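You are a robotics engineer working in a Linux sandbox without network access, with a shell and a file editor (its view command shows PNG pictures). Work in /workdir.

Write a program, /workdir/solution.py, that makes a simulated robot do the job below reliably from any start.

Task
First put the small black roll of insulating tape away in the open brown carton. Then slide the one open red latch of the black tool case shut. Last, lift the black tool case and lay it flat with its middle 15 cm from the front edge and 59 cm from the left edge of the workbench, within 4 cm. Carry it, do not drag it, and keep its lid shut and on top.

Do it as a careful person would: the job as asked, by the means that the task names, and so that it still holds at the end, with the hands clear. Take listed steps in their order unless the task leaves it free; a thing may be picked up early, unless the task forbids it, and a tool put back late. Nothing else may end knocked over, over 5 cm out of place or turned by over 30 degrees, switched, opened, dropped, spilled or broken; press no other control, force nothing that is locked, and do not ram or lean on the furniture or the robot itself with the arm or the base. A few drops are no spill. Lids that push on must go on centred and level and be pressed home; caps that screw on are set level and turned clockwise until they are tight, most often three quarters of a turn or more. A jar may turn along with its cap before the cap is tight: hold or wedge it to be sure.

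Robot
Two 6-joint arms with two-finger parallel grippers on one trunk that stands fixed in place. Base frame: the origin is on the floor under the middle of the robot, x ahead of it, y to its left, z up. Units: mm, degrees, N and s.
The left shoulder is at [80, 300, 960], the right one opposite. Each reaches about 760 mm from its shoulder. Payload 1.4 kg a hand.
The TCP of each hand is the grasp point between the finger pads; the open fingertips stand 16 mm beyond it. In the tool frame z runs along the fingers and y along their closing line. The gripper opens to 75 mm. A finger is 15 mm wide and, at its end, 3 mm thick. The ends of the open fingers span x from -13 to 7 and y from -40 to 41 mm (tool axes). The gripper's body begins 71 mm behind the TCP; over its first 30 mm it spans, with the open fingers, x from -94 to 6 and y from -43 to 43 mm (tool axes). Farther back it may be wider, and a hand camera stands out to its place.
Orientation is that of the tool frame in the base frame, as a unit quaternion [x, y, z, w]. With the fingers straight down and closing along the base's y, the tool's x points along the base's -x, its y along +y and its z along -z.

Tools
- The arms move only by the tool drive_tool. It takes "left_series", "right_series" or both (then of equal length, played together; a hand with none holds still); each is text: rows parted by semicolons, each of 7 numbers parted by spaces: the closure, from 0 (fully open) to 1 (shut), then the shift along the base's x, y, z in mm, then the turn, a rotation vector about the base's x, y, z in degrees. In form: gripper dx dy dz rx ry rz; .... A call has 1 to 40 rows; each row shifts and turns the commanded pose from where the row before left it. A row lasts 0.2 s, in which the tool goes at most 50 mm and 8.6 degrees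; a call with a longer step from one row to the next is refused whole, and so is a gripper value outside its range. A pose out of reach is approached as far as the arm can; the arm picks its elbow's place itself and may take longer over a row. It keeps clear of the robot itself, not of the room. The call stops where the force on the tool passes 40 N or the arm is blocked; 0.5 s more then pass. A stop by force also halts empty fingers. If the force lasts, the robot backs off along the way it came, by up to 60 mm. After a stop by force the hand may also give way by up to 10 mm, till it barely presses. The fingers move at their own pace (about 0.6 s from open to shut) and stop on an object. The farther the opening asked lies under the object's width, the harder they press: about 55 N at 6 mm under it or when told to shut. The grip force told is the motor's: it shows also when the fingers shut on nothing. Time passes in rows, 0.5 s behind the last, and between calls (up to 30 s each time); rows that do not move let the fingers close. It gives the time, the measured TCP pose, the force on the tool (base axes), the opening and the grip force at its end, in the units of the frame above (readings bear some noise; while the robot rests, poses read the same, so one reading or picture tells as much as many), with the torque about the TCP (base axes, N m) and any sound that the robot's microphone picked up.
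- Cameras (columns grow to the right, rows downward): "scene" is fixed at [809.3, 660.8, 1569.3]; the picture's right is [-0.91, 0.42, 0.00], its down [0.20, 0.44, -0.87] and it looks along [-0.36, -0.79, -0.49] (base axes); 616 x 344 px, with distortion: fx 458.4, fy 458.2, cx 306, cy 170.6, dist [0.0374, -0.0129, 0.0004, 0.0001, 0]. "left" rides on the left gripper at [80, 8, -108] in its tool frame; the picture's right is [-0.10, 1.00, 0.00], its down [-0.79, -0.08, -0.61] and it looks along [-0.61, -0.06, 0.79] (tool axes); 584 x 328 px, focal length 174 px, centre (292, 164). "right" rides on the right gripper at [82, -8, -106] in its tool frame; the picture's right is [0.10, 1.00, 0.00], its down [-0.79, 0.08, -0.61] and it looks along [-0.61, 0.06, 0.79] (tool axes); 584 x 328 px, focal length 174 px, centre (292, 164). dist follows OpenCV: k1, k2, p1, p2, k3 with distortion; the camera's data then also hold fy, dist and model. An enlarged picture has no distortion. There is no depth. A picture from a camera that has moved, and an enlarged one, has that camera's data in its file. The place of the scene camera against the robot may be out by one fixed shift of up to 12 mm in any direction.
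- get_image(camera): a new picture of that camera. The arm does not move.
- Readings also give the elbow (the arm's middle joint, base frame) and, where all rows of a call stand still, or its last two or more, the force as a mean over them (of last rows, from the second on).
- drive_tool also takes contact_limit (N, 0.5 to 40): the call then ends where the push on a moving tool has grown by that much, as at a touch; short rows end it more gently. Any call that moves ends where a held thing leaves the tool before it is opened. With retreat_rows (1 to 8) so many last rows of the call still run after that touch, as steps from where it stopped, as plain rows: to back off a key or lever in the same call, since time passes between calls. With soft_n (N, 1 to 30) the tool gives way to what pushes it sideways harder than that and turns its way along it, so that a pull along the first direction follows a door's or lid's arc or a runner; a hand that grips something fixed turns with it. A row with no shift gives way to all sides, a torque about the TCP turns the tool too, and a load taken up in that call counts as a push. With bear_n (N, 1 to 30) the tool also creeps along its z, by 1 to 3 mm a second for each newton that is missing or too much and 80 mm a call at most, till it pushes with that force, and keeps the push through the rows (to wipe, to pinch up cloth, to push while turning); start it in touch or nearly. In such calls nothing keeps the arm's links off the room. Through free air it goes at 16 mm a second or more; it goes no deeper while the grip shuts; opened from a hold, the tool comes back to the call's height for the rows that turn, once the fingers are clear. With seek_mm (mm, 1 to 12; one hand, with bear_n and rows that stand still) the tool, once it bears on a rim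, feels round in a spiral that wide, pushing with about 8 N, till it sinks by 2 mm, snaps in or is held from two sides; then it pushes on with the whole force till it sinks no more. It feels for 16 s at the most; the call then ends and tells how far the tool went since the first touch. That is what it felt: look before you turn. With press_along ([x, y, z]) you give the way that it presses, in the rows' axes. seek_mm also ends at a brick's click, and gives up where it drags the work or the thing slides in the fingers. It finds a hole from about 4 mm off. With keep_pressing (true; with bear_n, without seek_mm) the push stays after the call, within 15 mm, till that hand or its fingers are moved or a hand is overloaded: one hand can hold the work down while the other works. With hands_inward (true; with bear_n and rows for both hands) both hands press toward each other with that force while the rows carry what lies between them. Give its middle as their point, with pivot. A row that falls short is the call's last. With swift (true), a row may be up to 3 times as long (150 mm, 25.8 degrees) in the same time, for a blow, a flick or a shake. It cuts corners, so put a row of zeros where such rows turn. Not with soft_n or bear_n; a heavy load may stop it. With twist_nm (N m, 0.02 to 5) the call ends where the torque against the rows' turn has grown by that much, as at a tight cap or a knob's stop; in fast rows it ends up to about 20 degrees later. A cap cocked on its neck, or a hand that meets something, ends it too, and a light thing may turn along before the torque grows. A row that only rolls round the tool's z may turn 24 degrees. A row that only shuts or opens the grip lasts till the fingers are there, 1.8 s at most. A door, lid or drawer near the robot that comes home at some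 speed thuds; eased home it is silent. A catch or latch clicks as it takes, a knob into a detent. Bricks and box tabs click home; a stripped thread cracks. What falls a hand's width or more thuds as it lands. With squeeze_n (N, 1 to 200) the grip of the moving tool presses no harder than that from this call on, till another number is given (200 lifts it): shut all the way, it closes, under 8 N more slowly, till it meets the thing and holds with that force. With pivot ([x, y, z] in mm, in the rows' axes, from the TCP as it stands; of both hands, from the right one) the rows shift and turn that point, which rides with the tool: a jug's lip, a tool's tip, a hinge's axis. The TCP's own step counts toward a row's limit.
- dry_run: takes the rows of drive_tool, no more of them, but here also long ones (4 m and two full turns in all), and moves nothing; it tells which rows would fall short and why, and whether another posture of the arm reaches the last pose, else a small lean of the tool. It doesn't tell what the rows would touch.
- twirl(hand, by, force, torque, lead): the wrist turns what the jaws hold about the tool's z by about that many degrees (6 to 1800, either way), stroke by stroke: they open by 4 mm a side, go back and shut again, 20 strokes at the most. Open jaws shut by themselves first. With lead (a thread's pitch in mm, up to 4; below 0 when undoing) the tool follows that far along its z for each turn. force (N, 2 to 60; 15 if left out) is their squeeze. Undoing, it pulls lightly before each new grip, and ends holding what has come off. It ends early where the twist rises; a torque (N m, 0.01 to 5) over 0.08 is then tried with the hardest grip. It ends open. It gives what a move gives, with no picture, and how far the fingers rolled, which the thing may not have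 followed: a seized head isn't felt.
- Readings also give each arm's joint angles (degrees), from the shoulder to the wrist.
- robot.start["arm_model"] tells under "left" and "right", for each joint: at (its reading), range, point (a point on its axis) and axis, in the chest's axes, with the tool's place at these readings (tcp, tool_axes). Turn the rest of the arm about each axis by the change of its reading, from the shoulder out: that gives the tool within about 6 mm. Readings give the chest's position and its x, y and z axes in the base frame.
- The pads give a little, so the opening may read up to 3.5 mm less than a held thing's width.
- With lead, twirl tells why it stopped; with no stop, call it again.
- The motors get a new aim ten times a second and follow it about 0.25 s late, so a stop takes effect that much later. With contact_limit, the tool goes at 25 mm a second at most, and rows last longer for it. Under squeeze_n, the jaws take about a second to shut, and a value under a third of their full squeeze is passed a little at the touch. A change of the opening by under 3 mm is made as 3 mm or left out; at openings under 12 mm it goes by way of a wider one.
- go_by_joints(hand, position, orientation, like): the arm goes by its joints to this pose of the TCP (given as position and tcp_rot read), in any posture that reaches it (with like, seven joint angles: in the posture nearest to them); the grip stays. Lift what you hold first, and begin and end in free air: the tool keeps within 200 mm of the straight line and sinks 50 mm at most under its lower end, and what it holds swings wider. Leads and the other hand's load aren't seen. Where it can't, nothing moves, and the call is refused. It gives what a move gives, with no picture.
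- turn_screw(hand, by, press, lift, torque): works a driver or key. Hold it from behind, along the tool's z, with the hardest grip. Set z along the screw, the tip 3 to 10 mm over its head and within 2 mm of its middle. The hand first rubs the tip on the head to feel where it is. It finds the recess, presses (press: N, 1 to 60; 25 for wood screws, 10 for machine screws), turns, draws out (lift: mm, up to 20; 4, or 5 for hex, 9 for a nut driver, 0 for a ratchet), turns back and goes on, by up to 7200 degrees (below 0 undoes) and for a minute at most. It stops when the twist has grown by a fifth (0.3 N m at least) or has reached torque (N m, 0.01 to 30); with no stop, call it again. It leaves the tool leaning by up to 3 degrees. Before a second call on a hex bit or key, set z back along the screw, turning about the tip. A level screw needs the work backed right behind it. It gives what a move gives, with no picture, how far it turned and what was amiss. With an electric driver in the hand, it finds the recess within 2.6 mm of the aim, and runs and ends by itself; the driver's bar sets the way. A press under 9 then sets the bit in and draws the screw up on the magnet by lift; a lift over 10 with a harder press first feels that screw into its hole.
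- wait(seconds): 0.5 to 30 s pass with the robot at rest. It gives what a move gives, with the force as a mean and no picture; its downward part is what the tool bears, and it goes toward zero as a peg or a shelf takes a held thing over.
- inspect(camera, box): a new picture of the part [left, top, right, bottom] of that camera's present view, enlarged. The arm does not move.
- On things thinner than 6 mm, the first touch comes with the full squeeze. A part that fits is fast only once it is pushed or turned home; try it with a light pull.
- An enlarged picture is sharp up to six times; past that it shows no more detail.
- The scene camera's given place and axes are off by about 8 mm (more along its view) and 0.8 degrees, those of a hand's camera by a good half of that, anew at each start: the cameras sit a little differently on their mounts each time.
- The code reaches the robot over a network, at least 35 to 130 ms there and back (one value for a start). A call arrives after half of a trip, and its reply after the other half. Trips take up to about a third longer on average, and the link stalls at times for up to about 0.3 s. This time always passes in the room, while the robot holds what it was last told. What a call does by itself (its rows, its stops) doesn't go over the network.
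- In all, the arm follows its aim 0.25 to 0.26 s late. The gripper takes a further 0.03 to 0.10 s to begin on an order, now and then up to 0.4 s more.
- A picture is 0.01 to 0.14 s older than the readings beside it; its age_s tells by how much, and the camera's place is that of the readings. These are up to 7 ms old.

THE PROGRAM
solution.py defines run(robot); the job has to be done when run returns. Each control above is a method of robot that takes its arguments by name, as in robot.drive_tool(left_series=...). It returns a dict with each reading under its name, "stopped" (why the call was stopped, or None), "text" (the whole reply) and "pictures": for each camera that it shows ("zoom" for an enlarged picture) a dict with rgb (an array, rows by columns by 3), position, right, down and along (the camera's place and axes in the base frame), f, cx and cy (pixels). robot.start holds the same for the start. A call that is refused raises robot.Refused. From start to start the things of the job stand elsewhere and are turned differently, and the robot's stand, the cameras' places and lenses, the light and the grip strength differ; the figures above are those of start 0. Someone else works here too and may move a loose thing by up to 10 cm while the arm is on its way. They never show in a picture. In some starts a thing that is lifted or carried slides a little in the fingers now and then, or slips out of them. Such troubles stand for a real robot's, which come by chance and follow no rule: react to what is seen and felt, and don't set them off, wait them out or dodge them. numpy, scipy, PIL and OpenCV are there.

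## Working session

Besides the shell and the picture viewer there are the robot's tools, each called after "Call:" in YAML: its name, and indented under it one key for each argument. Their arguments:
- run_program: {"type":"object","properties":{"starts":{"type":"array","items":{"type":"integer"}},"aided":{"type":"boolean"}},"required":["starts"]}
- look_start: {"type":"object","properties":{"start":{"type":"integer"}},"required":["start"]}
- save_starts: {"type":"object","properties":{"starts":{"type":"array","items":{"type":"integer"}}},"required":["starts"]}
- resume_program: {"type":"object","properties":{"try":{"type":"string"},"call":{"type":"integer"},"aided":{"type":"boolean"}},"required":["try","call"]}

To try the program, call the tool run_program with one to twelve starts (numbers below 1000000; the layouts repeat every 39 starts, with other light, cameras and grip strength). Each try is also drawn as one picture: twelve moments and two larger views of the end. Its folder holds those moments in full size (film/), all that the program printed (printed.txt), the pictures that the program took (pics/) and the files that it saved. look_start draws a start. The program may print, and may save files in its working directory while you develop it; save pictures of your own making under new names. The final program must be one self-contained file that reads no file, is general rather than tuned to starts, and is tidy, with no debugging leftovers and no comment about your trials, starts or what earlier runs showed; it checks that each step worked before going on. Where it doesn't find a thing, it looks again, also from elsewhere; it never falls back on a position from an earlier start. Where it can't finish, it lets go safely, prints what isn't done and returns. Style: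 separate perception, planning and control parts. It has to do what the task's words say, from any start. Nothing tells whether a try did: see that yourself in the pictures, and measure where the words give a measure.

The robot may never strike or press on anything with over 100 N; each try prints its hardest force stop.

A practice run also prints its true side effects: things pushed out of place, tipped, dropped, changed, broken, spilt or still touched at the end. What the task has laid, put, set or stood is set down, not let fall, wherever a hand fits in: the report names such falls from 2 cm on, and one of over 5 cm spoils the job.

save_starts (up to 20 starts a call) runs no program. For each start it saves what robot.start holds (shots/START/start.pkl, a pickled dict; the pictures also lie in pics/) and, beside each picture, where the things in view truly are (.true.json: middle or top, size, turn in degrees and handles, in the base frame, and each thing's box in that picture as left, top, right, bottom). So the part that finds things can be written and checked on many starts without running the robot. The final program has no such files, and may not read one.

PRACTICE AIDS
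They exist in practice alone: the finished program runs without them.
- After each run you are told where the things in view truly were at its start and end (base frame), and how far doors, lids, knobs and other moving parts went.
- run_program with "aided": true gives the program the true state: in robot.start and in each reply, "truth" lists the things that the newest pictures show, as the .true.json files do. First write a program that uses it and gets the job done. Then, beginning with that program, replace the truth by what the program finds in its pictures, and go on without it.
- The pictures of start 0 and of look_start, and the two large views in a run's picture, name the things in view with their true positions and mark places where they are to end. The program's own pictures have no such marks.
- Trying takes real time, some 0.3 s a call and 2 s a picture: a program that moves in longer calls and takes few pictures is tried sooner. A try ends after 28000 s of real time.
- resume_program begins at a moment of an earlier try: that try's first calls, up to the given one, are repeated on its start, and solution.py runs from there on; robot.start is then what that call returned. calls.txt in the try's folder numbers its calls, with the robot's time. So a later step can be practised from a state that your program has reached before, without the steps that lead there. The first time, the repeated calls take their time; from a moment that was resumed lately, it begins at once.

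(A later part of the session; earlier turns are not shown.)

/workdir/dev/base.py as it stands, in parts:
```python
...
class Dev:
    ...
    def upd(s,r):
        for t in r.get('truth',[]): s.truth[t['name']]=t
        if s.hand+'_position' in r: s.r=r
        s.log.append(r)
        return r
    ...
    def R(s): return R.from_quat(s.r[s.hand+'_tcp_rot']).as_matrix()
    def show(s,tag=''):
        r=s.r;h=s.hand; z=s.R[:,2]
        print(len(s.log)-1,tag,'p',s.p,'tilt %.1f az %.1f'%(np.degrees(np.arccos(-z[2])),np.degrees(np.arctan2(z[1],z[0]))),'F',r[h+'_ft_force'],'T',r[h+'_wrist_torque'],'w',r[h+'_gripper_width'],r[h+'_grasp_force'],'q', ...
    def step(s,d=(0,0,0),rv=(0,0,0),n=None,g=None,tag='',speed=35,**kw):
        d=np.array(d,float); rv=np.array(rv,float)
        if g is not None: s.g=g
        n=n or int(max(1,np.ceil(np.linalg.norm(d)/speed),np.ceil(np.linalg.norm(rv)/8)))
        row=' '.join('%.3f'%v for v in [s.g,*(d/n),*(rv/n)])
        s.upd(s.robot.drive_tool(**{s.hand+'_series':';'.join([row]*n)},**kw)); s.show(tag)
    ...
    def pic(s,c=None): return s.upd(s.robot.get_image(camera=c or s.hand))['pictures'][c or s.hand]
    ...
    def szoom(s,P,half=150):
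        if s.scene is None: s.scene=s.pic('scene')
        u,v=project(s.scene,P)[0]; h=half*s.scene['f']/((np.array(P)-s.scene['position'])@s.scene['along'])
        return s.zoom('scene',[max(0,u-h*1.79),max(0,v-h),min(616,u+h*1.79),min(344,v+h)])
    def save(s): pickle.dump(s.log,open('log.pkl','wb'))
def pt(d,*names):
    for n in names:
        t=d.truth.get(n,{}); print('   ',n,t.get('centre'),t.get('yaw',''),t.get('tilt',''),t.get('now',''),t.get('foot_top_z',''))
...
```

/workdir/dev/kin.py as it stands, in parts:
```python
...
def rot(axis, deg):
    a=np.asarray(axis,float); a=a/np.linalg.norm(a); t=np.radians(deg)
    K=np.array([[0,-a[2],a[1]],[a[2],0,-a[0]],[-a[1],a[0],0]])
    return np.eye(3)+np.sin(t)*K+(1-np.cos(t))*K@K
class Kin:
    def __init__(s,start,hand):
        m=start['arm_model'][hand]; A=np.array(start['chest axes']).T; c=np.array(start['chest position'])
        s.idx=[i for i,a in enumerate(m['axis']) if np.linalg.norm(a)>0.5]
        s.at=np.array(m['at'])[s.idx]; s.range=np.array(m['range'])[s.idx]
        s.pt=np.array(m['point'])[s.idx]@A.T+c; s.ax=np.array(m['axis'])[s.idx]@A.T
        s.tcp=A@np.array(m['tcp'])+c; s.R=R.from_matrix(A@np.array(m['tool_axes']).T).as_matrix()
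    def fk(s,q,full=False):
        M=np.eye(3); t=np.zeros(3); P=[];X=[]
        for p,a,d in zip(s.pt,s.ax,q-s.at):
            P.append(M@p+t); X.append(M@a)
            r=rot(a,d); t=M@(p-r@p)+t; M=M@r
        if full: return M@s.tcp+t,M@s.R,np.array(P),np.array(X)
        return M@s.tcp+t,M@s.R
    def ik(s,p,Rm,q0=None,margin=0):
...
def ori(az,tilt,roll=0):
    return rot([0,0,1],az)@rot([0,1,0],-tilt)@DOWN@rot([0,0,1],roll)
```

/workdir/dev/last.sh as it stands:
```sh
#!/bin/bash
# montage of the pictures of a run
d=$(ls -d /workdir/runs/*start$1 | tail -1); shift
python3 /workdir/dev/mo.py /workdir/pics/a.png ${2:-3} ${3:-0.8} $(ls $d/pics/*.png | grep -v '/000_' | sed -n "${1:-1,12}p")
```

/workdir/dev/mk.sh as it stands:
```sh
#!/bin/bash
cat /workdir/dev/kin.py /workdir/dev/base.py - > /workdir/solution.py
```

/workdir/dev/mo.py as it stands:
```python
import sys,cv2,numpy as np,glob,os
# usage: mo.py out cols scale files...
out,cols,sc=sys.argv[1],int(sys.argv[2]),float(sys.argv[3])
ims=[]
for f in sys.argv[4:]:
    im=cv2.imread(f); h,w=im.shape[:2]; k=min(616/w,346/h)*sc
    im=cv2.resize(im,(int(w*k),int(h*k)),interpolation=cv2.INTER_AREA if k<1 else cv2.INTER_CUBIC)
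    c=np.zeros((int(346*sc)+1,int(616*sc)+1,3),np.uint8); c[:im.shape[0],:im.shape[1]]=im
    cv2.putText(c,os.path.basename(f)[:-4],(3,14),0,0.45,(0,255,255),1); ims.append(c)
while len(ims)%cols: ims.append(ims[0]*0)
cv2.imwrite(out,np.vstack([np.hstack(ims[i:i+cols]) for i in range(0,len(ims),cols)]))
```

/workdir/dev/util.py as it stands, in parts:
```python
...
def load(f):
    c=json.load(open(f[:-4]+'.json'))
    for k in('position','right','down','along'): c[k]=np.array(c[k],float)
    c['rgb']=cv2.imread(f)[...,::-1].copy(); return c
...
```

Call:
run_program:
  starts: [39]
  aided: true

```text
start 39: the program ran to its end; ended at 22 s after 44 calls; force stops 0; side effects: case is still touched; case lid is still touched; case doesn't lie flat; picture: runs/007_start39/film.png
truly, at the start (base frame, mm): insulating tape roll middle [670.0, -420.0, 984.0], turned -90.0 degrees; small carton middle [441.0, 16.0, 934.0], turned -178.0 degrees; left case latch middle [561.0, -258.0, 938.0], slid to 26.0 (shut 0.0, open 26.0); tool case middle [663.0, -385.0, 919.0], turned -90.0 degrees; workbench top top [680.0, -660.0, 900.0], turned -90.0 degrees; cable scrap middle [622.0, 471.0, 904.0], turned -50.0 degrees; side carton flap middle [394.0, 15.0, 986.0], turned to 0.0 degrees (shut -130.0, open 80.0); back carton flap middle [443.0, -48.0, 1001.0], turned to -0.0 degrees (shut -100.0, open 104.0); right case latch middle [548.0, -489.0, 938.0], slid to 0.0 (shut 0.0, open 26.0); cable scrap middle [683.0, 490.0, 904.0], turned -90.0 degrees; tool case lid middle [665.0, -385.0, 962.0], turned to -0.0 degrees (shut 0.0, open 175.0); wired control panel middle [696.0, -83.0, 922.0], turned -90.0 degrees; flux pen middle [641.0, -601.0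, 910.0], turned 138.0 degrees
truly, at the end (base frame, mm): insulating tape roll middle [663.0, -418.0, 996.0], turned -90.0 degrees; small carton middle [441.0, 16.0, 934.0], turned -178.0 degrees; left case latch middle [550.0, -256.0, 965.0], slid to 26.0 (shut 0.0, open 26.0); tool case middle [648.0, -383.0, 933.0], turned -90.0 degrees; right case latch middle [536.0, -487.0, 966.0], slid to 0.0 (shut 0.0, open 26.0); tool case lid middle [655.0, -384.0, 976.0], turned to -0.0 degrees (shut 0.0, open 175.0); cable scrap middle [622.0, 471.0, 904.0], turned -50.0 degrees; side carton flap middle [394.0, 15.0, 986.0], turned to 0.0 degrees (shut -130.0, open 80.0); left battery release tab middle [805.0, -561.0, 927.0], slid to -0.0 (shut 0.0, open 3.0); drill battery middle [788.0, -597.0, 922.0], turned -123.0 degrees; ball bearing middle [680.0, -686.0, 905.0], turned -90.0 degrees; cable scrap middle [683.0, 490.0, 904.0], turned -90.0 degrees; back carton flap middle [443.0, -48.0, 1001.0], turned to -0.0 degrees (shut -100.0, open 104.0); cordless drill middle [800.0, -597.0, 1040.0], turned -123.0 degrees; wired control panel middle [696.0, -83.0, 922.0], turned -90.0 degrees; drill trigger middle [808.0, -610.0, 1055.0], slid to -0.0 (shut 0.0, open 8.0)
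truly, parts that move: left case latch slides from 0 (shut) to 26 (open) mm: 26 at the start, 26 to 26 on the way, 26 at the end; side carton flap turns from -130 (shut) to 80 (open) degrees: 0 at the start, 0 to 0 on the way, 0 at the end; back carton flap turns from -100 (shut) to 104 (open) degrees: -0 at the start, -0 to -0 on the way, -0 at the end; right case latch slides from 0 (shut) to 26 (open) mm: 0 at the start, 0 to 0 on the way, 0 at the end; tool case lid turns from 0 (shut) to 175 (open) degrees: -0 at the start, -0 to -0 on the way, -0 at the end; drill trigger slides from 0 (shut) to 8 (open) mm: -0 at the start, -0 to -0 on the way, -0 at the end; left battery release tab slides from 0 (shut) to 3 (open) mm: -0 at the start, -0 to -0 on the way, -0 at the end
1  p [ 304.4 -298.6 1014.3] tilt 0.5 az 153.7 F [-3.8, 1.0, -3.8] T [0.01, -0.08, 0.01] w 74.9 0.0 q [0.2, 4.4, 0.0, 92.3, 83.8, 89.8, -0.2]  []
2  p [ 500.8 -387.2 1043.4] tilt 54.1 az -0.3 F [1.2, -1.5, 0.8] T [-0.01, 0.06, 0.05] w 49.0 0.0 q [-23.2, 1.0, 0.0, 111.3, 15.8, 71.5, 76.5]  []
3  p [ 501.3 -386.2 1039.8] tilt 54.8 az -0.1 F [2.7, -1.3, 1.0] T [0.05, 0.08, -0.06] w 49.0 0.0 q [-23.0, 0.9, 0.0, 112.8, 13.7, 71.5, 76.4]  []
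321 -340 [(75, 'right hand would fall short: row 1 (row 1: joint 3 at its en')]
321 -390 []
321 -440 []
371 -340 []
421 -340 []
4  p [ 492.9 -383.7  974.3] tilt 55.9 az -0.4 F [-0.3, 0.9, 3.2] T [0.13, 0.14, -0.01] w 49.0 0.1 q [-23.3, 3.4, 0.0, 126.7, -3.9, 71.3, 76.2]  []
5  p [ 492.6 -383.7  965.7] tilt 55.2 az 0.3 F [-0.3, 1.1, 2.0] T [0.02, 0.12, -0.09] w 49.0 0.1 q [-23.4, 4.5, 0.0, 127.1, -4.4, 70.8, 76.1]  []
8  p [ 536.7 -385.4  928.4] tilt 54.7 az 0.1 F [-5.3, 0.9, 0.8] T [0.04, 0.09, 0.07] w 49.0 0.1 q [-20.8, 17.2, 0.0, 121.0, -11.0, 73.1, 77.3]  []
11  p [ 540.6 -385.9  933.3] tilt 55.7 az 0.0 F [-4.4, -0.1, 0.5] T [0.01, -0.31, -0.03] w 25.9 54.6 q [-20.7, 17.3, 0.0, 120.5, -11.7, 73.0, 77.4]  []
    tool case [663.0, -385.0, 919.0] -90.0 0  [900.0, 938.0]
13  p [ 540.7 -386.2  937.5] tilt 54.1 az 0.4 F [1.6, -0.5, -6.1] T [0.0, -0.46, 0.05] w 25.9 55.5 q [-20.7, 17.0, 0.0, 118.3, -7.4, 73.1, 77.0]  []
    tool case [664.0, -385.0, 920.0] -90.0 1  [900.0, 941.0]
15  p [ 537.8 -385.7  947.1] tilt 52.0 az -0.0 F [5.1, -1.3, -6.4] T [-0.08, -0.21, 0.07] w 25.9 54.9 q [-20.5, 15.5, 0.0, 116.0, -1.6, 73.9, 76.7]  []
    tool case [660.0, -385.0, 925.0] -90.0 3  [899.0, 950.0]
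17  p [ 532.8 -385.1  956.6] tilt 49.9 az -0.1 F [2.0, -0.7, -7.3] T [-0.15, -0.13, 0.1] w 25.9 55.1 q [-20.4, 14.0, 0.0, 113.9, 4.1, 74.6, 76.4]  []
    tool case [654.0, -384.0, 929.0] -90.0 5  [898.0, 960.0]
19  p [ 528.1 -384.7  965.8] tilt 47.8 az -0.1 F [2.8, 0.0, -8.9] T [-0.16, 0.07, 0.15] w 25.9 55.0 q [-20.4, 12.8, 0.0, 111.4, 9.8, 75.1, 75.9]  []
    tool case [648.0, -383.0, 933.0] -90.0 7  [896.0, 969.0]
22  p [ 528.  -384.6  965.9] tilt 47.8 az -0.1 F [3.2, 0.2, -8.7] T [-0.13, 0.1, 0.19] w 25.9 54.9 q [-20.4, 12.8, 0.0, 111.4, 9.9, 75.1, 75.9]  []
    tool case [648.0, -383.0, 933.0] -90.0 7  [896.0, 969.0]
```

```bash
cd /workdir; dev/last.sh 39; head -12 $(ls -d runs/*start39 | tail -1)/printed.txt | cut -c1-330
```

```text
1  p [ 304.4 -298.6 1014.3] tilt 0.5 az 153.7 F [-3.8, 1.0, -3.8] T [0.01, -0.08, 0.01] w 74.9 0.0 q [0.2, 4.4, 0.0, 92.3, 83.8, 89.8, -0.2]  []
2  p [ 500.8 -387.2 1043.4] tilt 54.1 az -0.3 F [1.2, -1.5, 0.8] T [-0.01, 0.06, 0.05] w 49.0 0.0 q [-23.2, 1.0, 0.0, 111.3, 15.8, 71.5, 76.5]  []
3  p [ 501.3 -386.2 1039.8] tilt 54.8 az -0.1 F [2.7, -1.3, 1.0] T [0.05, 0.08, -0.06] w 49.0 0.0 q [-23.0, 0.9, 0.0, 112.8, 13.7, 71.5, 76.4]  []
321 -340 [(75, 'right hand would fall short: row 1 (row 1: joint 3 at its en')]
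321 -390 []
321 -440 []
371 -340 []
421 -340 []
4  p [ 492.9 -383.7  974.3] tilt 55.9 az -0.4 F [-0.3, 0.9, 3.2] T [0.13, 0.14, -0.01] w 49.0 0.1 q [-23.3, 3.4, 0.0, 126.7, -3.9, 71.3, 76.2]  []
5  p [ 492.6 -383.7  965.7] tilt 55.2 az 0.3 F [-0.3, 1.1, 2.0] T [0.02, 0.12, -0.09] w 49.0 0.1 q [-23.4, 4.5, 0.0, 127.1, -4.4, 70.8, 76.1]  []
8  p [ 536.7 -385.4  928.4] tilt 54.7 az 0.1 F [-5.3, 0.9, 0.8] T [0.04, 0.09, 0.07] w 49.0 0.1 q [-20.8, 17.2, 0.0, 121.0, -11.0, 73.1, 77.3]  []
11  p [ 540.6 -385.9  933.3] tilt 55.7 az 0.0 F [-4.4, -0.1, 0.5] T [0.01, -0.31, -0.03] w 25.9 54.6 q [-20.7, 17.3, 0.0, 120.5, -11.7, 73.0, 77.4]  []
```

View /workdir/pics/a.png

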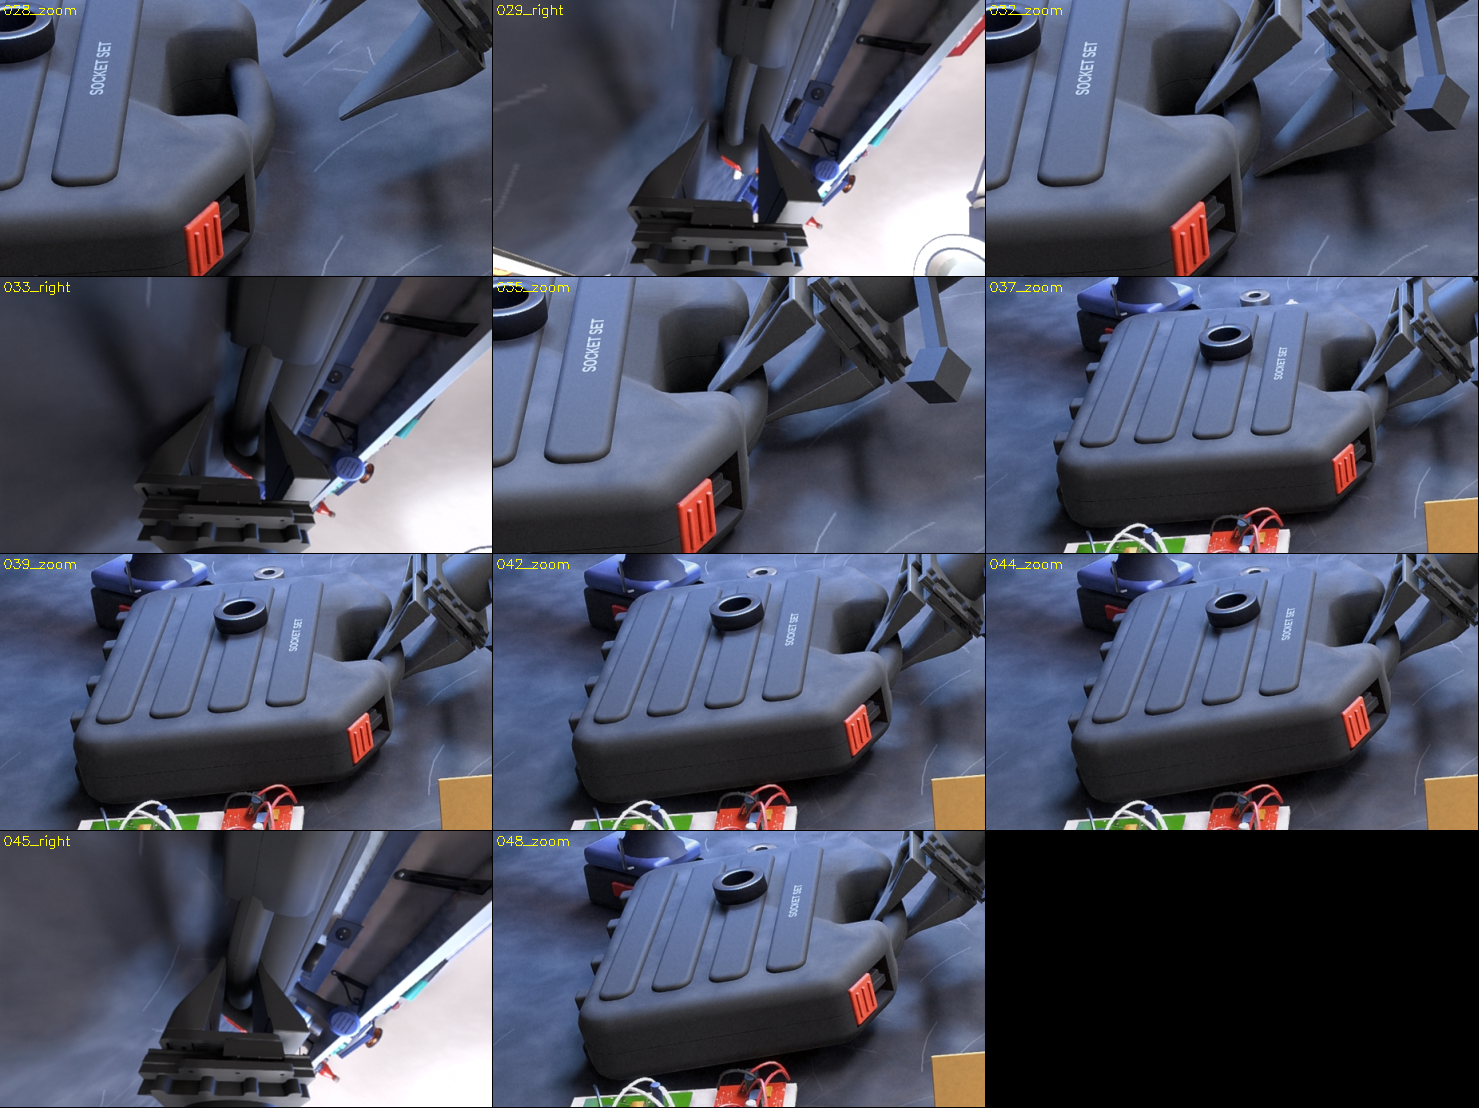

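```bash
cd /workdir/dev; ./mk.sh <<'E'
import sys
def run(robot):
    d=Dev(robot); d.g=1
    c=np.array([663,-385,938.])
    d.scene=d.pic('scene')
    for i in range(7):
        d.step([0,0,0],[0,-3,0],n=4); d.szoom(c,130); pt(d,'tool case')
    d.upd(robot.wait(seconds=5)); d.show(); d.szoom(c,130); pt(d,'tool case')
    d.save()
E
tail -5 ../runs/007_start39/calls.txt
```

```text
40 18.8 s drive_tool
41 18.8 s inspect
42 18.9 s get_image
43 22.4 s wait
44 22.4 s inspect
```

Call:
resume_program:
  try: "runs/007_start39"
  call: 43
  aided: true

```text
start 39: the program ran to its end; ended at 39 s after 17 calls; force stops 0; side effects: case is still touched; case lid is still touched; picture: runs/008_start39/film.png
truly, at the start (base frame, mm): insulating tape roll middle [670.0, -420.0, 984.0], turned -90.0 degrees; small carton middle [441.0, 16.0, 934.0], turned -178.0 degrees; left case latch middle [561.0, -258.0, 938.0], slid to 26.0 (shut 0.0, open 26.0); tool case middle [663.0, -385.0, 919.0], turned -90.0 degrees; workbench top top [680.0, -660.0, 900.0], turned -90.0 degrees; cable scrap middle [622.0, 471.0, 904.0], turned -50.0 degrees; side carton flap middle [394.0, 15.0, 986.0], turned to 0.0 degrees (shut -130.0, open 80.0); back carton flap middle [443.0, -48.0, 1001.0], turned to -0.0 degrees (shut -100.0, open 104.0); right case latch middle [548.0, -489.0, 938.0], slid to 0.0 (shut 0.0, open 26.0); cable scrap middle [683.0, 490.0, 904.0], turned -90.0 degrees; tool case lid middle [665.0, -385.0, 962.0], turned to -0.0 degrees (shut 0.0, open 175.0); wired control panel middle [696.0, -83.0, 922.0], turned -90.0 degrees; flux pen middle [641.0, -601.0, 910.0], turned 138.0 degrees
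truly, at the end (base frame, mm): insulating tape roll middle [641.0, -416.0, 985.0], turned -92.0 degrees; small carton middle [441.0, 16.0, 934.0], turned -178.0 degrees; left case latch middle [540.0, -250.0, 937.0], slid to 26.0 (shut 0.0, open 26.0); tool case middle [637.0, -381.0, 920.0], turned -92.0 degrees; right case latch middle [518.0, -481.0, 937.0], slid to 0.0 (shut 0.0, open 26.0); tool case lid middle [638.0, -381.0, 964.0], turned to -0.0 degrees (shut 0.0, open 175.0); cable scrap middle [622.0, 471.0, 904.0], turned -50.0 degrees; flux pen cap middle [636.0, -633.0, 910.0], turned 99.0 degrees; side carton flap middle [394.0, 15.0, 986.0], turned to 0.0 degrees (shut -130.0, open 80.0); back carton flap middle [443.0, -48.0, 1001.0], turned to -0.0 degrees (shut -100.0, open 104.0); cable scrap middle [683.0, 490.0, 904.0], turned -90.0 degrees; left battery release tab middle [805.0, -561.0, 927.0], slid to -0.0 (shut 0.0, open 3.0); wired control panel middle [696.0, -83.0, 922.0], turned -90.0 degrees; ball bearing middle [680.0, -686.0, 905.0], turned -90.0 degrees; drill battery middle [788.0, -597.0, 922.0], turned -123.0 degrees; cordless drill middle [800.0, -597.0, 1040.0], turned -123.0 degrees
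truly, parts that move: left case latch slides from 0 (shut) to 26 (open) mm: 26 at the start, 26 to 26 on the way, 26 at the end; side carton flap turns from -130 (shut) to 80 (open) degrees: 0 at the start, 0 to 0 on the way, 0 at the end; back carton flap turns from -100 (shut) to 104 (open) degrees: -0 at the start, -0 to -0 on the way, -0 at the end; right case latch slides from 0 (shut) to 26 (open) mm: 0 at the start, 0 to 0 on the way, 0 at the end; tool case lid turns from 0 (shut) to 175 (open) degrees: -0 at the start, -0 to -0 on the way, -0 at the end; left battery release tab slides from 0 (shut) to 3 (open) mm: -0 at the start, -0 to -0 on the way, -0 at the end
2  p [ 526.5 -384.5  962.2] tilt 48.8 az -0.2 F [6.4, -1.1, -5.2] T [-0.17, 0.3, 0.09] w 25.9 55.2 q [-20.6, 12.5, 0.0, 113.5, 7.0, 74.8, 76.1]  []
    tool case [647.0, -383.0, 931.0] -90.0 6  [897.0, 965.0]
4  p [ 524.  -383.4  955.4] tilt 50.6 az -0.4 F [6.4, -1.3, -5.8] T [-0.19, 0.42, 0.12] w 25.9 54.4 q [-20.7, 12.1, 0.0, 117.1, 2.0, 74.4, 76.6]  []
    tool case [645.0, -383.0, 928.0] -91.0 5  [898.0, 958.0]
6  p [ 522.3 -382.9  949.5] tilt 52.2 az -0.5 F [7.6, -1.3, -6.6] T [-0.19, 0.59, 0.15] w 25.9 55.0 q [-20.8, 11.9, 0.0, 120.1, -2.3, 74.1, 77.0]  []
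    tool case [644.0, -383.0, 925.0] -91.0 3  [898.0, 952.0]
8  p [ 519.6 -382.6  944.1] tilt 53.9 az -0.5 F [8.5, -2.7, -5.0] T [-0.2, 0.87, 0.37] w 25.9 54.7 q [-21.1, 11.9, 0.0, 123.1, -7.0, 73.4, 77.4]  []
    tool case [641.0, -382.0, 922.0] -91.0 2  [899.0, 946.0]
10  p [ 518.1 -381.3  941.4] tilt 55.9 az -0.1 F [8.5, -3.7, -6.5] T [-0.13, 0.86, 0.33] w 25.9 54.8 q [-21.3, 11.9, 0.0, 125.7, -11.6, 72.5, 78.3]  []
    tool case [640.0, -382.0, 921.0] -91.0 1  [899.0, 943.0]
12  p [ 514.2 -378.7  934.2] tilt 56.4 az -0.0 F [-0.4, 0.4, -0.9] T [-0.08, -0.23, -0.05] w 25.9 54.7 q [-21.2, 12.1, 0.0, 128.1, -14.8, 72.4, 78.9] stopped in row 4 (right hand): the arm was blocked; the commanded pose is now the measured one []
    tool case [638.0, -381.0, 919.0] -92.0 0  [900.0, 938.0]
14  p [ 513.6 -378.9  932.3] tilt 58.5 az -0.3 F [2.0, 0.5, 3.2] T [0.01, 0.76, 0.09] w 26.2 54.5 q [-21.4, 12.3, 0.0, 130.4, -19.5, 72.1, 79.4]  []
    tool case [637.0, -381.0, 920.0] -92.0 1  [898.0, 942.0]
16  p [ 513.6 -379.   932.3] tilt 58.6 az -0.2 F [1.0, 0.8, 2.7] T [-0.14, 0.76, -0.07] w 25.9 54.8 q [-21.4, 12.3, 0.0, 130.4, -19.5, 72.1, 79.4]  []
    tool case [637.0, -381.0, 920.0] -92.0 1  [898.0, 942.0]
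```

```bash
cd /workdir/dev; cat > t3.py <<'E'
from util import *
np.set_printoptions(suppress=True,precision=2,linewidth=200)
st=pickle.load(open('../shots/39/start.pkl','rb')); K=Kin(st,'right')
L=[r for f in('007','008') for r in pickle.load(open(f'../runs/{f}_start39/log.pkl','rb')) if 'right_position' in r]
L=L[6:]
p0=np.array(L[0]['right_position']);R0=R.from_quat(L[0]['right_tcp_rot']).as_matrix()
cmd=[(0,0),(20,0),(40,0),(60,0),(80,0),(80,0),(80,0),(80,3),(80,6),(80,9),(80,12),(80,15)]
for r,(dz,t) in zip(L,cmd):
    q=np.array(r['right_joint angles'])[K.idx]
    qc,_=K.ik(p0+[0,0,dz],rot([0,1,0],-t)@R0,q)
    tt,M,P,X=K.fk(q,True); J=np.vstack([np.cross(X,tt-P).T/1000,X.T])
    print(r['right_position'],tt.round(1),'dq',q-qc,'tau',J.T@np.r_[r['right_ft_force'],r['right_wrist_torque']])
E
python3 t3.py; cat ../runs/007_start39/calls.txt | sed -n 28,36p
```

```text
[536.7, -385.4, 928.4] [ 536.9 -385.5  928.6] dq [-0.01  0.03 -0.09  0.1  -0.02  0.12] tau [ 0.05 -0.1   1.29  0.71 -0.33 -0.11]
[540.6, -385.9, 933.3] [ 540.9 -385.8  933.4] dq [ 0.09  2.54  1.55 -5.15 -0.12  0.22] tau [-0.46 -0.41  0.66  0.19 -0.13 -0.07]
[540.7, -386.2, 937.5] [ 541.  -386.2  937.3] dq [ 0.09  4.31  1.82 -5.39 -0.02 -0.18] tau [-0.05  2.34  1.45  0.36  0.3  -0.21]
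[537.8, -385.7, 947.1] [ 538.  -385.5  947. ] dq [ 0.29  4.55  2.31 -4.13  0.78 -0.48] tau [-0.12  2.64  0.85  0.04  0.57 -0.19]
[532.8, -385.1, 956.6] [ 533.1 -384.8  956.3] dq [ 0.39  4.45  3.33 -2.94  1.48 -0.78] tau [-0.06  3.12  2.12  0.65  0.53 -0.37]
[528.1, -384.7, 965.8] [ 528.4 -384.5  966.4] dq [ 0.39  3.25  0.83  2.75  1.98 -1.28] tau [ 0.39  4.02  2.82  0.95  0.55 -0.43]
[528.0, -384.6, 965.9] [ 528.2 -384.4  966.1] dq [ 0.39  3.25  0.83  2.85  1.98 -1.28] tau [ 0.55  3.96  2.7   0.9   0.46 -0.41]
[528.1, -384.6, 966.2] [ 528.2 -384.4  966.1] dq [ 0.67  3.99 -2.51  8.49  2.82 -2.02] tau [ 0.26  3.77  2.61  0.88  0.55 -0.42]
[526.5, -384.5, 962.2] [ 526.9 -384.8  962.4] dq [ 0.72  4.16 -3.59 11.33  3.33 -2.64] tau [ 0.12  2.56  0.62  0.01  0.63 -0.17]
[524.0, -383.4, 955.4] [ 524.6 -383.6  955.6] dq [ 0.87  3.97 -2.97 12.19  3.68 -3.02] tau [ 0.05  2.87  0.89  0.26  0.71 -0.24]
[522.3, -382.9, 949.5] [ 522.2 -382.7  949.6] dq [ 0.99  3.7  -2.78 13.88  4.07 -3.57] tau [ 0.18  3.32  1.    0.44  0.78 -0.27]
[519.6, -382.6, 944.1] [ 519.8 -382.3  944. ] dq [ 0.89  3.32 -2.39 15.31  3.99 -4.18] tau [-0.17  2.79  0.22  0.3   0.83 -0.34]
28 8.2 s get_image
29 11.1 s drive_tool
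30 11.2 s inspect
31 11.2 s get_image
32 13.2 s drive_tool
33 13.2 s inspect
34 14.6 s drive_tool
35 14.6 s inspect
36 15.9 s drive_tool
```

```bash
cd /workdir/dev; sed -i 's/^L=L\[6:\]/L=L[7:]/; s/^p0=.*/p0=np.array([540.6,-385.5,933.4]);R0=ori(0,55,90)/; s/(80,15)\]/(80,15),(80,18)]/' t3.py; python3 t3.py
```

```text
[540.6, -385.9, 933.3] [ 540.9 -385.8  933.4] dq [-0.09  0.09  0.45 -1.24 -0.24 -0.42] tau [-0.46 -0.41  0.66  0.19 -0.13 -0.07]
[540.7, -386.2, 937.5] [ 541.  -386.2  937.3] dq [-0.09  2.12  0.45 -1.47 -0.14 -0.82] tau [-0.05  2.34  1.45  0.36  0.3  -0.21]
[537.8, -385.7, 947.1] [ 538.  -385.5  947. ] dq [ 0.11  2.62  0.67 -0.19  0.66 -1.12] tau [-0.12  2.64  0.85  0.04  0.57 -0.19]
[532.8, -385.1, 956.6] [ 533.1 -384.8  956.3] dq [ 0.21  2.78  1.42  0.99  1.36 -1.42] tau [-0.06  3.12  2.12  0.65  0.53 -0.37]
[528.1, -384.7, 965.8] [ 528.4 -384.5  966.4] dq [ 0.21  2.91  2.09  2.2   1.86 -1.92] tau [ 0.39  4.02  2.82  0.95  0.55 -0.43]
[528.0, -384.6, 965.9] [ 528.2 -384.4  966.1] dq [ 0.21  2.91  2.09  2.3   1.86 -1.92] tau [ 0.55  3.96  2.7   0.9   0.46 -0.41]
[528.1, -384.6, 966.2] [ 528.2 -384.4  966.1] dq [ 0.21  2.91  2.09  2.3   1.86 -1.92] tau [ 0.26  3.77  2.61  0.88  0.55 -0.42]
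[526.5, -384.5, 962.2] [ 526.9 -384.8  962.4] dq [ 0.28  3.37  0.82  5.04  2.39 -2.47] tau [ 0.12  2.56  0.62  0.01  0.63 -0.17]
[524.0, -383.4, 955.4] [ 524.6 -383.6  955.6] dq [ 0.43  3.47  1.22  5.79  2.78 -2.78] tau [ 0.05  2.87  0.89  0.26  0.71 -0.24]
[522.3, -382.9, 949.5] [ 522.2 -382.7  949.6] dq [ 0.57  3.5   1.21  7.35  3.21 -3.26] tau [ 0.18  3.32  1.    0.44  0.78 -0.27]
[519.6, -382.6, 944.1] [ 519.8 -382.3  944. ] dq [ 0.48  3.45  1.38  8.63  3.19 -3.81] tau [-0.17  2.79  0.22  0.3   0.83 -0.34]
[518.1, -381.3, 941.4] [ 518.5 -380.9  941.7] dq [ 0.47  3.1   1.35 10.14  2.89 -3.92] tau [-0.68  3.42  0.67  0.61  1.07 -0.32]
[514.2, -378.7, 934.2] [ 514.9 -378.3  934.4] dq [ 0.74  2.64  1.34 13.18  3.33 -4.38] tau [ 0.1   0.16  0.24 -0.02  0.01 -0.08]
```

```bash
cd /workdir/dev; cat >> base.py <<'E'
def defl(d,K,pc,Rc):
    r=d.r;q=np.array(r['right_joint angles'])[K.idx]; qc,_=K.ik(pc,Rc,q)
    tt,M,P,X=K.fk(q,True); J=np.vstack([np.cross(X,tt-P).T/1000,X.T])
    np.set_printoptions(suppress=True,precision=2,linewidth=200)
    print('    dq',q-qc,'tau',J.T@np.r_[r['right_ft_force'],r['right_wrist_torque']])
E
python3 - <<'E'
import pickle
st=pickle.load(open('/workdir/shots/39/start.pkl','rb'))
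open('/workdir/dev/base.py','a').write('ST0='+repr({k:st[k] for k in('arm_model','chest axes','chest position')})+'\n')
E
sed -i "s/'q',r\[h+'_joint angles'\],r\['stopped'\]/r['stopped']/" base.py
./mk.sh <<'E'
import sys
def run(robot):
    d=Dev(robot); d.g=1; K=Kin(ST0,'right')
    c=np.array([663,-385,938.])
    d.scene=d.pic('scene')
    pc=np.array([540.6,-385.5,933.4]);Rc=ori(0,55,90)
    for dz,t in [(80,4),(30,0),(30,0),(30,0),(30,0),(0,4),(0,4),(0,4)]:
        d.step([0,0,dz],[0,-t,0],n=6); pc=pc+[0,0,dz]; Rc=rot([0,1,0],-t)@Rc; defl(d,K,pc,Rc); d.szoom(c+[0,0,40],130); pt(d,'tool case')
        if d.r['stopped']: pc,Rc=d.p,d.R
    d.upd(robot.wait(seconds=5)); d.show(); d.szoom(c,130); pt(d,'tool case')
    d.save()
E
```

```text
(no output)
```

Call:
resume_program:
  try: "runs/007_start39"
  call: 32
  aided: true

```text
start 39: the program ran to its end; ended at 34 s after 19 calls; force stops 0; side effects: case is still touched; case lid is still touched; case doesn't lie flat; picture: runs/009_start39/film.png
truly, at the start (base frame, mm): insulating tape roll middle [670.0, -420.0, 984.0], turned -90.0 degrees; small carton middle [441.0, 16.0, 934.0], turned -178.0 degrees; left case latch middle [561.0, -258.0, 938.0], slid to 26.0 (shut 0.0, open 26.0); tool case middle [663.0, -385.0, 919.0], turned -90.0 degrees; workbench top top [680.0, -660.0, 900.0], turned -90.0 degrees; cable scrap middle [622.0, 471.0, 904.0], turned -50.0 degrees; side carton flap middle [394.0, 15.0, 986.0], turned to 0.0 degrees (shut -130.0, open 80.0); back carton flap middle [443.0, -48.0, 1001.0], turned to -0.0 degrees (shut -100.0, open 104.0); right case latch middle [548.0, -489.0, 938.0], slid to 0.0 (shut 0.0, open 26.0); cable scrap middle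 [683.0, 490.0, 904.0], turned -90.0 degrees; tool case lid middle [665.0, -385.0, 962.0], turned to -0.0 degrees (shut 0.0, open 175.0); wired control panel middle [696.0, -83.0, 922.0], turned -90.0 degrees; flux pen middle [641.0, -601.0, 910.0], turned 138.0 degrees
truly, at the end (base frame, mm): insulating tape roll middle [804.0, -425.0, 908.0], turned -91.0 degrees; small carton middle [441.0, 16.0, 934.0], turned -178.0 degrees; left case latch middle [547.0, -255.0, 1047.0], slid to 26.0 (shut 0.0, open 26.0); tool case middle [619.0, -385.0, 978.0], turned -92.0 degrees; right case latch middle [527.0, -486.0, 1054.0], slid to 0.0 (shut 0.0, open 26.0); tool case lid middle [643.0, -386.0, 1014.0], turned to -0.0 degrees (shut 0.0, open 175.0); cable scrap middle [622.0, 471.0, 904.0], turned -50.0 degrees; side carton flap middle [394.0, 15.0, 986.0], turned to 0.0 degrees (shut -130.0, open 80.0); cordless drill middle [800.0, -597.0, 1040.0], turned -123.0 degrees; cable scrap middle [683.0, 490.0, 904.0], turned -90.0 degrees; back carton flap middle [443.0, -48.0, 1001.0], turned to -0.0 degrees (shut -100.0, open 104.0); left battery release tab middle [805.0, -561.0, 927.0], slid to -0.0 (shut 0.0, open 3.0); drill trigger middle [808.0, -610.0, 1055.0], slid to -0.0 (shut 0.0, open 8.0); drill battery middle [788.0, -597.0, 922.0], turned -123.0 degrees; wired control panel middle [696.0, -83.0, 922.0], turned -90.0 degrees; lamp upper arm middle [830.0, -391.0, 1316.0], turned to -0.0 degrees (shut -30.0, open 50.0)
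truly, parts that move: left case latch slides from 0 (shut) to 26 (open) mm: 26 at the start, 26 to 26 on the way, 26 at the end; side carton flap turns from -130 (shut) to 80 (open) degrees: 0 at the start, 0 to 0 on the way, 0 at the end; back carton flap turns from -100 (shut) to 104 (open) degrees: -0 at the start, -0 to -0 on the way, -0 at the end; right case latch slides from 0 (shut) to 26 (open) mm: 0 at the start, 0 to 0 on the way, 0 at the end; tool case lid turns from 0 (shut) to 175 (open) degrees: -0 at the start, -0 to -0 on the way, -0 at the end; left battery release tab slides from 0 (shut) to 3 (open) mm: -0 at the start, -0 to -0 on the way, -0 at the end; drill trigger slides from 0 (shut) to 8 (open) mm: -0 at the start, -0 to -0 on the way, -0 at the end; lamp upper arm turns from -30 (shut) to 50 (open) degrees: -0 at the start, -0 to -0 on the way, -0 at the end
2  p [ 525.7 -384.8  958.3] tilt 50.4 az -0.1 F [1.8, 0.8, -9.5] T [-0.11, 0.14, 0.21] w 25.9 55.2  []
    dq [ 0.17  3.36  2.13  3.14  1.96 -2.63] tau [ 0.73  4.32  3.43  1.39  0.37 -0.49]
    tool case [646.0, -383.0, 929.0] -90.0 5  [897.0, 961.0]
4  p [ 520.4 -383.5  974.2] tilt 47.4 az 0.4 F [-1.5, 1.7, -11.3] T [-0.31, 0.34, 0.22] w 25.9 54.4  []
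    dq [ 0.17  3.72  2.79  5.33  2.46 -2.83] tau [ 0.88  5.15  5.11  2.25  0.53 -0.79]
    tool case [639.0, -382.0, 937.0] -90.0 9  [895.0, 979.0]
6  p [ 516.  -381.9  993.4] tilt 44.8 az 1.2 F [-1.9, 2.2, -12.7] T [-0.18, 0.56, 0.22] w 26.2 55.0  []
    dq [ 0.27  3.81  3.48  7.25  2.66 -2.73] tau [ 1.07  5.91  5.99  2.72  0.56 -0.73]
    tool case [630.0, -382.0, 946.0] -91.0 14  [893.0, 998.0]
8  p [ 520.  -382.8 1023.9] tilt 44.8 az 1.3 F [1.1, 1.2, -9.0] T [-0.03, 0.54, 0.13] w 25.9 54.4  []
    dq [ 0.27  3.83  3.35  7.36  2.56 -2.53] tau [ 0.77  4.49  3.93  1.68  0.45 -0.35]
    tool case [626.0, -385.0, 959.0] -92.0 22  [890.0, 1029.0]
10  p [ 527.9 -385.7 1063.2] tilt 47.0 az 0.5 F [-0.4, 0.1, -10.4] T [0.03, 0.27, 0.04] w 25.2 55.1  []
    dq [ 0.27  3.26  3.42  5.65  2.56 -1.33] tau [ 0.05  4.88  4.52  1.9   0.63 -0.35]
    tool case [620.0, -387.0, 980.0] -91.0 32  [890.0, 1070.0]
12  p [ 527.  -385.2 1062.7] tilt 49.5 az 0.2 F [4.0, -1.5, -5.0] T [-0.12, 0.51, -0.06] w 25.0 54.3  []
    dq [ 0.39  3.59  1.53  8.71  2.87 -1.86] tau [-0.42  3.11  1.81  0.55  0.81 -0.1 ]
    tool case [619.0, -386.0, 980.0] -91.0 32  [890.0, 1070.0]
14  p [ 524.2 -383.7 1058.9] tilt 52.5 az 0.4 F [6.6, -3.9, -0.9] T [0.02, 0.75, 0.08] w 25.0 54.3  []
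    dq [ 0.38  3.08  1.95  9.94  2.79 -2.31] tau [-1.18  1.85 -0.16 -0.26  0.86  0.12]
    tool case [618.0, -386.0, 978.0] -91.0 31  [890.0, 1066.0]
16  p [ 525.9 -382.7 1059.5] tilt 57.0 az 0.7 F [3.3, -1.6, -2.9] T [-0.12, 0.71, -0.01] w 25.0 54.1  []
    dq [ 0.33  2.73  2.15  9.77  2.08 -2.16] tau [-0.48  2.27  1.25  0.64  0.7  -0.11]
    tool case [619.0, -385.0, 978.0] -92.0 31  [890.0, 1067.0]
18  p [ 525.8 -382.6 1059.5] tilt 57.0 az 0.8 F [3.2, -1.0, -4.0] T [0.0, 0.66, 0.07] w 25.0 53.3  []
    tool case [619.0, -385.0, 978.0] -92.0 31  [890.0, 1067.0]
```

```bash
cd /workdir/dev; cat >> base.py <<'E'
def rel(d):
    t=d.truth['tool case']; return 'case %s tilt %s z %s'%(t['centre'],t['tilt'],t['foot_top_z'])
E
./mk.sh <<'E'
import sys
def run(robot):
    d=Dev(robot); d.g=1; K=Kin(ST0,'right')
    c=np.array([663,-385,938.])
    d.scene=d.pic('scene')
    pc=np.array([540.6,-385.5,933.4]);Rc=ori(0,55,90)
    for dx,dz,t in [(0,160,4),(10,100,0),(0,70,0),(0,40,0),(0,-30,0),(0,30,0),(0,-30,0),(-30,0,0),(30,0,0)]:
        d.step([dx,0,dz],[0,-t,0],speed=10); pc=pc+[dx,0,dz]; Rc=rot([0,1,0],-t)@Rc; defl(d,K,pc,Rc); d.szoom(c+[-80,0,100],170); print('   ',rel(d))
        if d.r['stopped']: pc,Rc=d.p,d.R
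    d.save()
E
```

```text
(no output)
```

Call:
resume_program:
  try: "runs/007_start39"
  call: 32
  aided: true

```text
start 39: the program ran to its end; ended at 30 s after 19 calls; force stops 0; side effects: case is still touched; case lid is still touched; case doesn't lie flat; picture: runs/010_start39/film.png
truly, at the start (base frame, mm): insulating tape roll middle [670.0, -420.0, 984.0], turned -90.0 degrees; small carton middle [441.0, 16.0, 934.0], turned -178.0 degrees; left case latch middle [561.0, -258.0, 938.0], slid to 26.0 (shut 0.0, open 26.0); tool case middle [663.0, -385.0, 919.0], turned -90.0 degrees; workbench top top [680.0, -660.0, 900.0], turned -90.0 degrees; cable scrap middle [622.0, 471.0, 904.0], turned -50.0 degrees; side carton flap middle [394.0, 15.0, 986.0], turned to 0.0 degrees (shut -130.0, open 80.0); back carton flap middle [443.0, -48.0, 1001.0], turned to -0.0 degrees (shut -100.0, open 104.0); right case latch middle [548.0, -489.0, 938.0], slid to 0.0 (shut 0.0, open 26.0); cable scrap middle [683.0, 490.0, 904.0], turned -90.0 degrees; tool case lid middle [665.0, -385.0, 962.0], turned to -0.0 degrees (shut 0.0, open 175.0); wired control panel middle [696.0, -83.0, 922.0], turned -90.0 degrees; flux pen middle [641.0, -601.0, 910.0], turned 138.0 degrees
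truly, at the end (base frame, mm): insulating tape roll middle [820.0, -424.0, 924.0], turned -95.0 degrees; small carton middle [441.0, 16.0, 934.0], turned -178.0 degrees; left case latch middle [531.0, -263.0, 1119.0], slid to 26.0 (shut 0.0, open 26.0); tool case middle [565.0, -391.0, 1023.0], turned -91.0 degrees; right case latch middle [520.0, -494.0, 1130.0], slid to 0.0 (shut 0.0, open 26.0); tool case lid middle [603.0, -391.0, 1044.0], turned to -0.0 degrees (shut 0.0, open 175.0); cable scrap middle [622.0, 471.0, 904.0], turned -50.0 degrees; side carton flap middle [394.0, 15.0, 986.0], turned to 0.0 degrees (shut -130.0, open 80.0); cable scrap middle [683.0, 490.0, 904.0], turned -90.0 degrees; cordless drill middle [800.0, -597.0, 1040.0], turned -123.0 degrees; lamp upper arm middle [830.0, -391.0, 1316.0], turned to -0.0 degrees (shut -30.0, open 50.0); back carton flap middle [443.0, -48.0, 1001.0], turned to -0.0 degrees (shut -100.0, open 104.0); drill trigger middle [808.0, -610.0, 1055.0], slid to -0.0 (shut 0.0, open 8.0); left battery release tab middle [805.0, -561.0, 927.0], slid to -0.0 (shut 0.0, open 3.0); magnifier lamp head middle [706.0, -632.0, 1403.0], turned to -0.0 degrees (shut -40.0, open 40.0); drill battery middle [788.0, -597.0, 922.0], turned -123.0 degrees
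truly, parts that move: left case latch slides from 0 (shut) to 26 (open) mm: 26 at the start, 26 to 26 on the way, 26 at the end; side carton flap turns from -130 (shut) to 80 (open) degrees: 0 at the start, 0 to 0 on the way, 0 at the end; back carton flap turns from -100 (shut) to 104 (open) degrees: -0 at the start, -0 to -0 on the way, -0 at the end; right case latch slides from 0 (shut) to 26 (open) mm: 0 at the start, 0 to 0 on the way, 0 at the end; tool case lid turns from 0 (shut) to 175 (open) degrees: -0 at the start, -0 to -0 on the way, -0 at the end; drill trigger slides from 0 (shut) to 8 (open) mm: -0 at the start, -0 to -0 on the way, -0 at the end; left battery release tab slides from 0 (shut) to 3 (open) mm: -0 at the start, -0 to -0 on the way, -0 at the end; lamp upper arm turns from -30 (shut) to 50 (open) degrees: -0 at the start, -0 to -0 on the way, -0 at the end
 [ 515.  -381.6 1007.8] tilt 43.1 az 1.5 F [7.6, -1.4, -7.4] T [-0.03, 0.84, 0.15] w 26.2 55.2  []
    dq [ 0.37  4.14  3.27  8.93  2.96 -2.73] tau [ 0.13  4.35  2.03  0.46  0.83 -0.09]
    case [626.0, -384.0, 951.0] tilt 17 z [892.0, 1011.0]
4  p [ 534.4 -387.2 1119.2] tilt 44.7 az 0.4 F [-4.6, 2.5, -12.3] T [0.03, 0.49, 0.07] w 25.2 54.4  []
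    dq [ 0.11  2.44  3.76  8.24  3.09 -1.54] tau [ 0.85  5.24  5.72  3.15  0.4  -0.56]
    case [601.0, -389.0, 1009.0] tilt 49 z [892.0, 1126.0]
6  p [ 537.4 -390.1 1180.8] tilt 41.4 az 0.5 F [1.9, -0.5, -6.9] T [0.14, 0.74, 0.03] w 25.2 55.0  []
    dq [ 0.11  0.63  8.53  8.69  3.89 -1.6 ] tau [-0.04  4.34  2.88  1.33  0.58 -0.06]
    case [590.0, -393.0, 1073.0] tilt 56 z [947.0, 1200.0]
8  p [ 536.9 -390.  1184.6] tilt 41.9 az 0.2 F [-3.6, 2.0, -10.3] T [0.11, 0.62, 0.05] w 25.2 54.7  [('right hand out of reach, approached as far as the arm can', "row 1 (row 1: the arm can't take that pose from this posture; short by 8.0 mm and 0.0 degrees)")]
    dq [ 0.11  7.49 -1.3  11.86  3.87 -1.93] tau [ 0.68  4.43  3.75  2.77  0.38 -0.39]
    case [588.0, -392.0, 1065.0] tilt 57 z [937.0, 1194.0]
10  p [ 528.3 -387.9 1139.3] tilt 38.8 az 1.3 F [-5.7, 1.8, -7.9] T [0.08, -0.04, 0.18] w 25.0 55.0 stopped in row 3 (right hand): the arm was blocked; the commanded pose is now the measured one []
    dq [  0.11 -11.56  40.    -7.74   4.09  -2.52] tau [ 0.52  2.47  3.11  2.11  0.08 -0.51]
    case [579.0, -389.0, 1021.0] tilt 57 z [893.0, 1148.0]
12  p [ 529.4 -390.3 1145.9] tilt 34.3 az 2.0 F [-3.4, 2.4, -9.4] T [-0.09, 0.11, 0.08] w 25.2 55.3  []
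    dq [ 0.1   3.67 -2.77  3.55  1.01 -0.72] tau [ 0.9   3.57  3.03  1.93  0.34 -0.48]
    case [572.0, -391.0, 1026.0] tilt 61 z [894.0, 1157.0]
14  p [ 519.4 -388.2 1142.2] tilt 37.6 az 1.2 F [-5.4, 1.0, -1.7] T [-0.15, 0.34, 0.11] w 25.2 55.1  []
    dq [-0.3  -0.15 -1.49  2.89  0.31 -0.72] tau [ 0.09  0.03  1.18  1.5   0.16 -0.41]
    case [566.0, -391.0, 1023.0] tilt 59 z [894.0, 1152.0]
16  p [ 509.2 -390.  1138.1] tilt 39.7 az 0.9 F [8.5, -1.8, 2.5] T [-0.09, -0.15, -0.06] w 25.2 54.8  []
    dq [ 0.36  1.65 -1.37 -1.25  0.3   0.46] tau [-0.1   0.28 -1.7  -2.08  0.1   0.35]
    case [561.0, -391.0, 1020.0] tilt 57 z [893.0, 1147.0]
18  p [ 518.8 -388.  1141.8] tilt 37.6 az 1.4 F [-9.5, 2.2, -7.1] T [-0.16, 0.26, 0.09] w 25.2 55.3  []
    dq [-0.4  -0.55 -0.79  2.49  0.11 -0.82] tau [ 0.26  1.55  3.2   2.9   0.35 -0.69]
    case [565.0, -391.0, 1023.0] tilt 58 z [894.0, 1151.0]
```

```bash
cd /workdir; dev/last.sh 39 2,7 3 0.7
```

```text
(no output)
```

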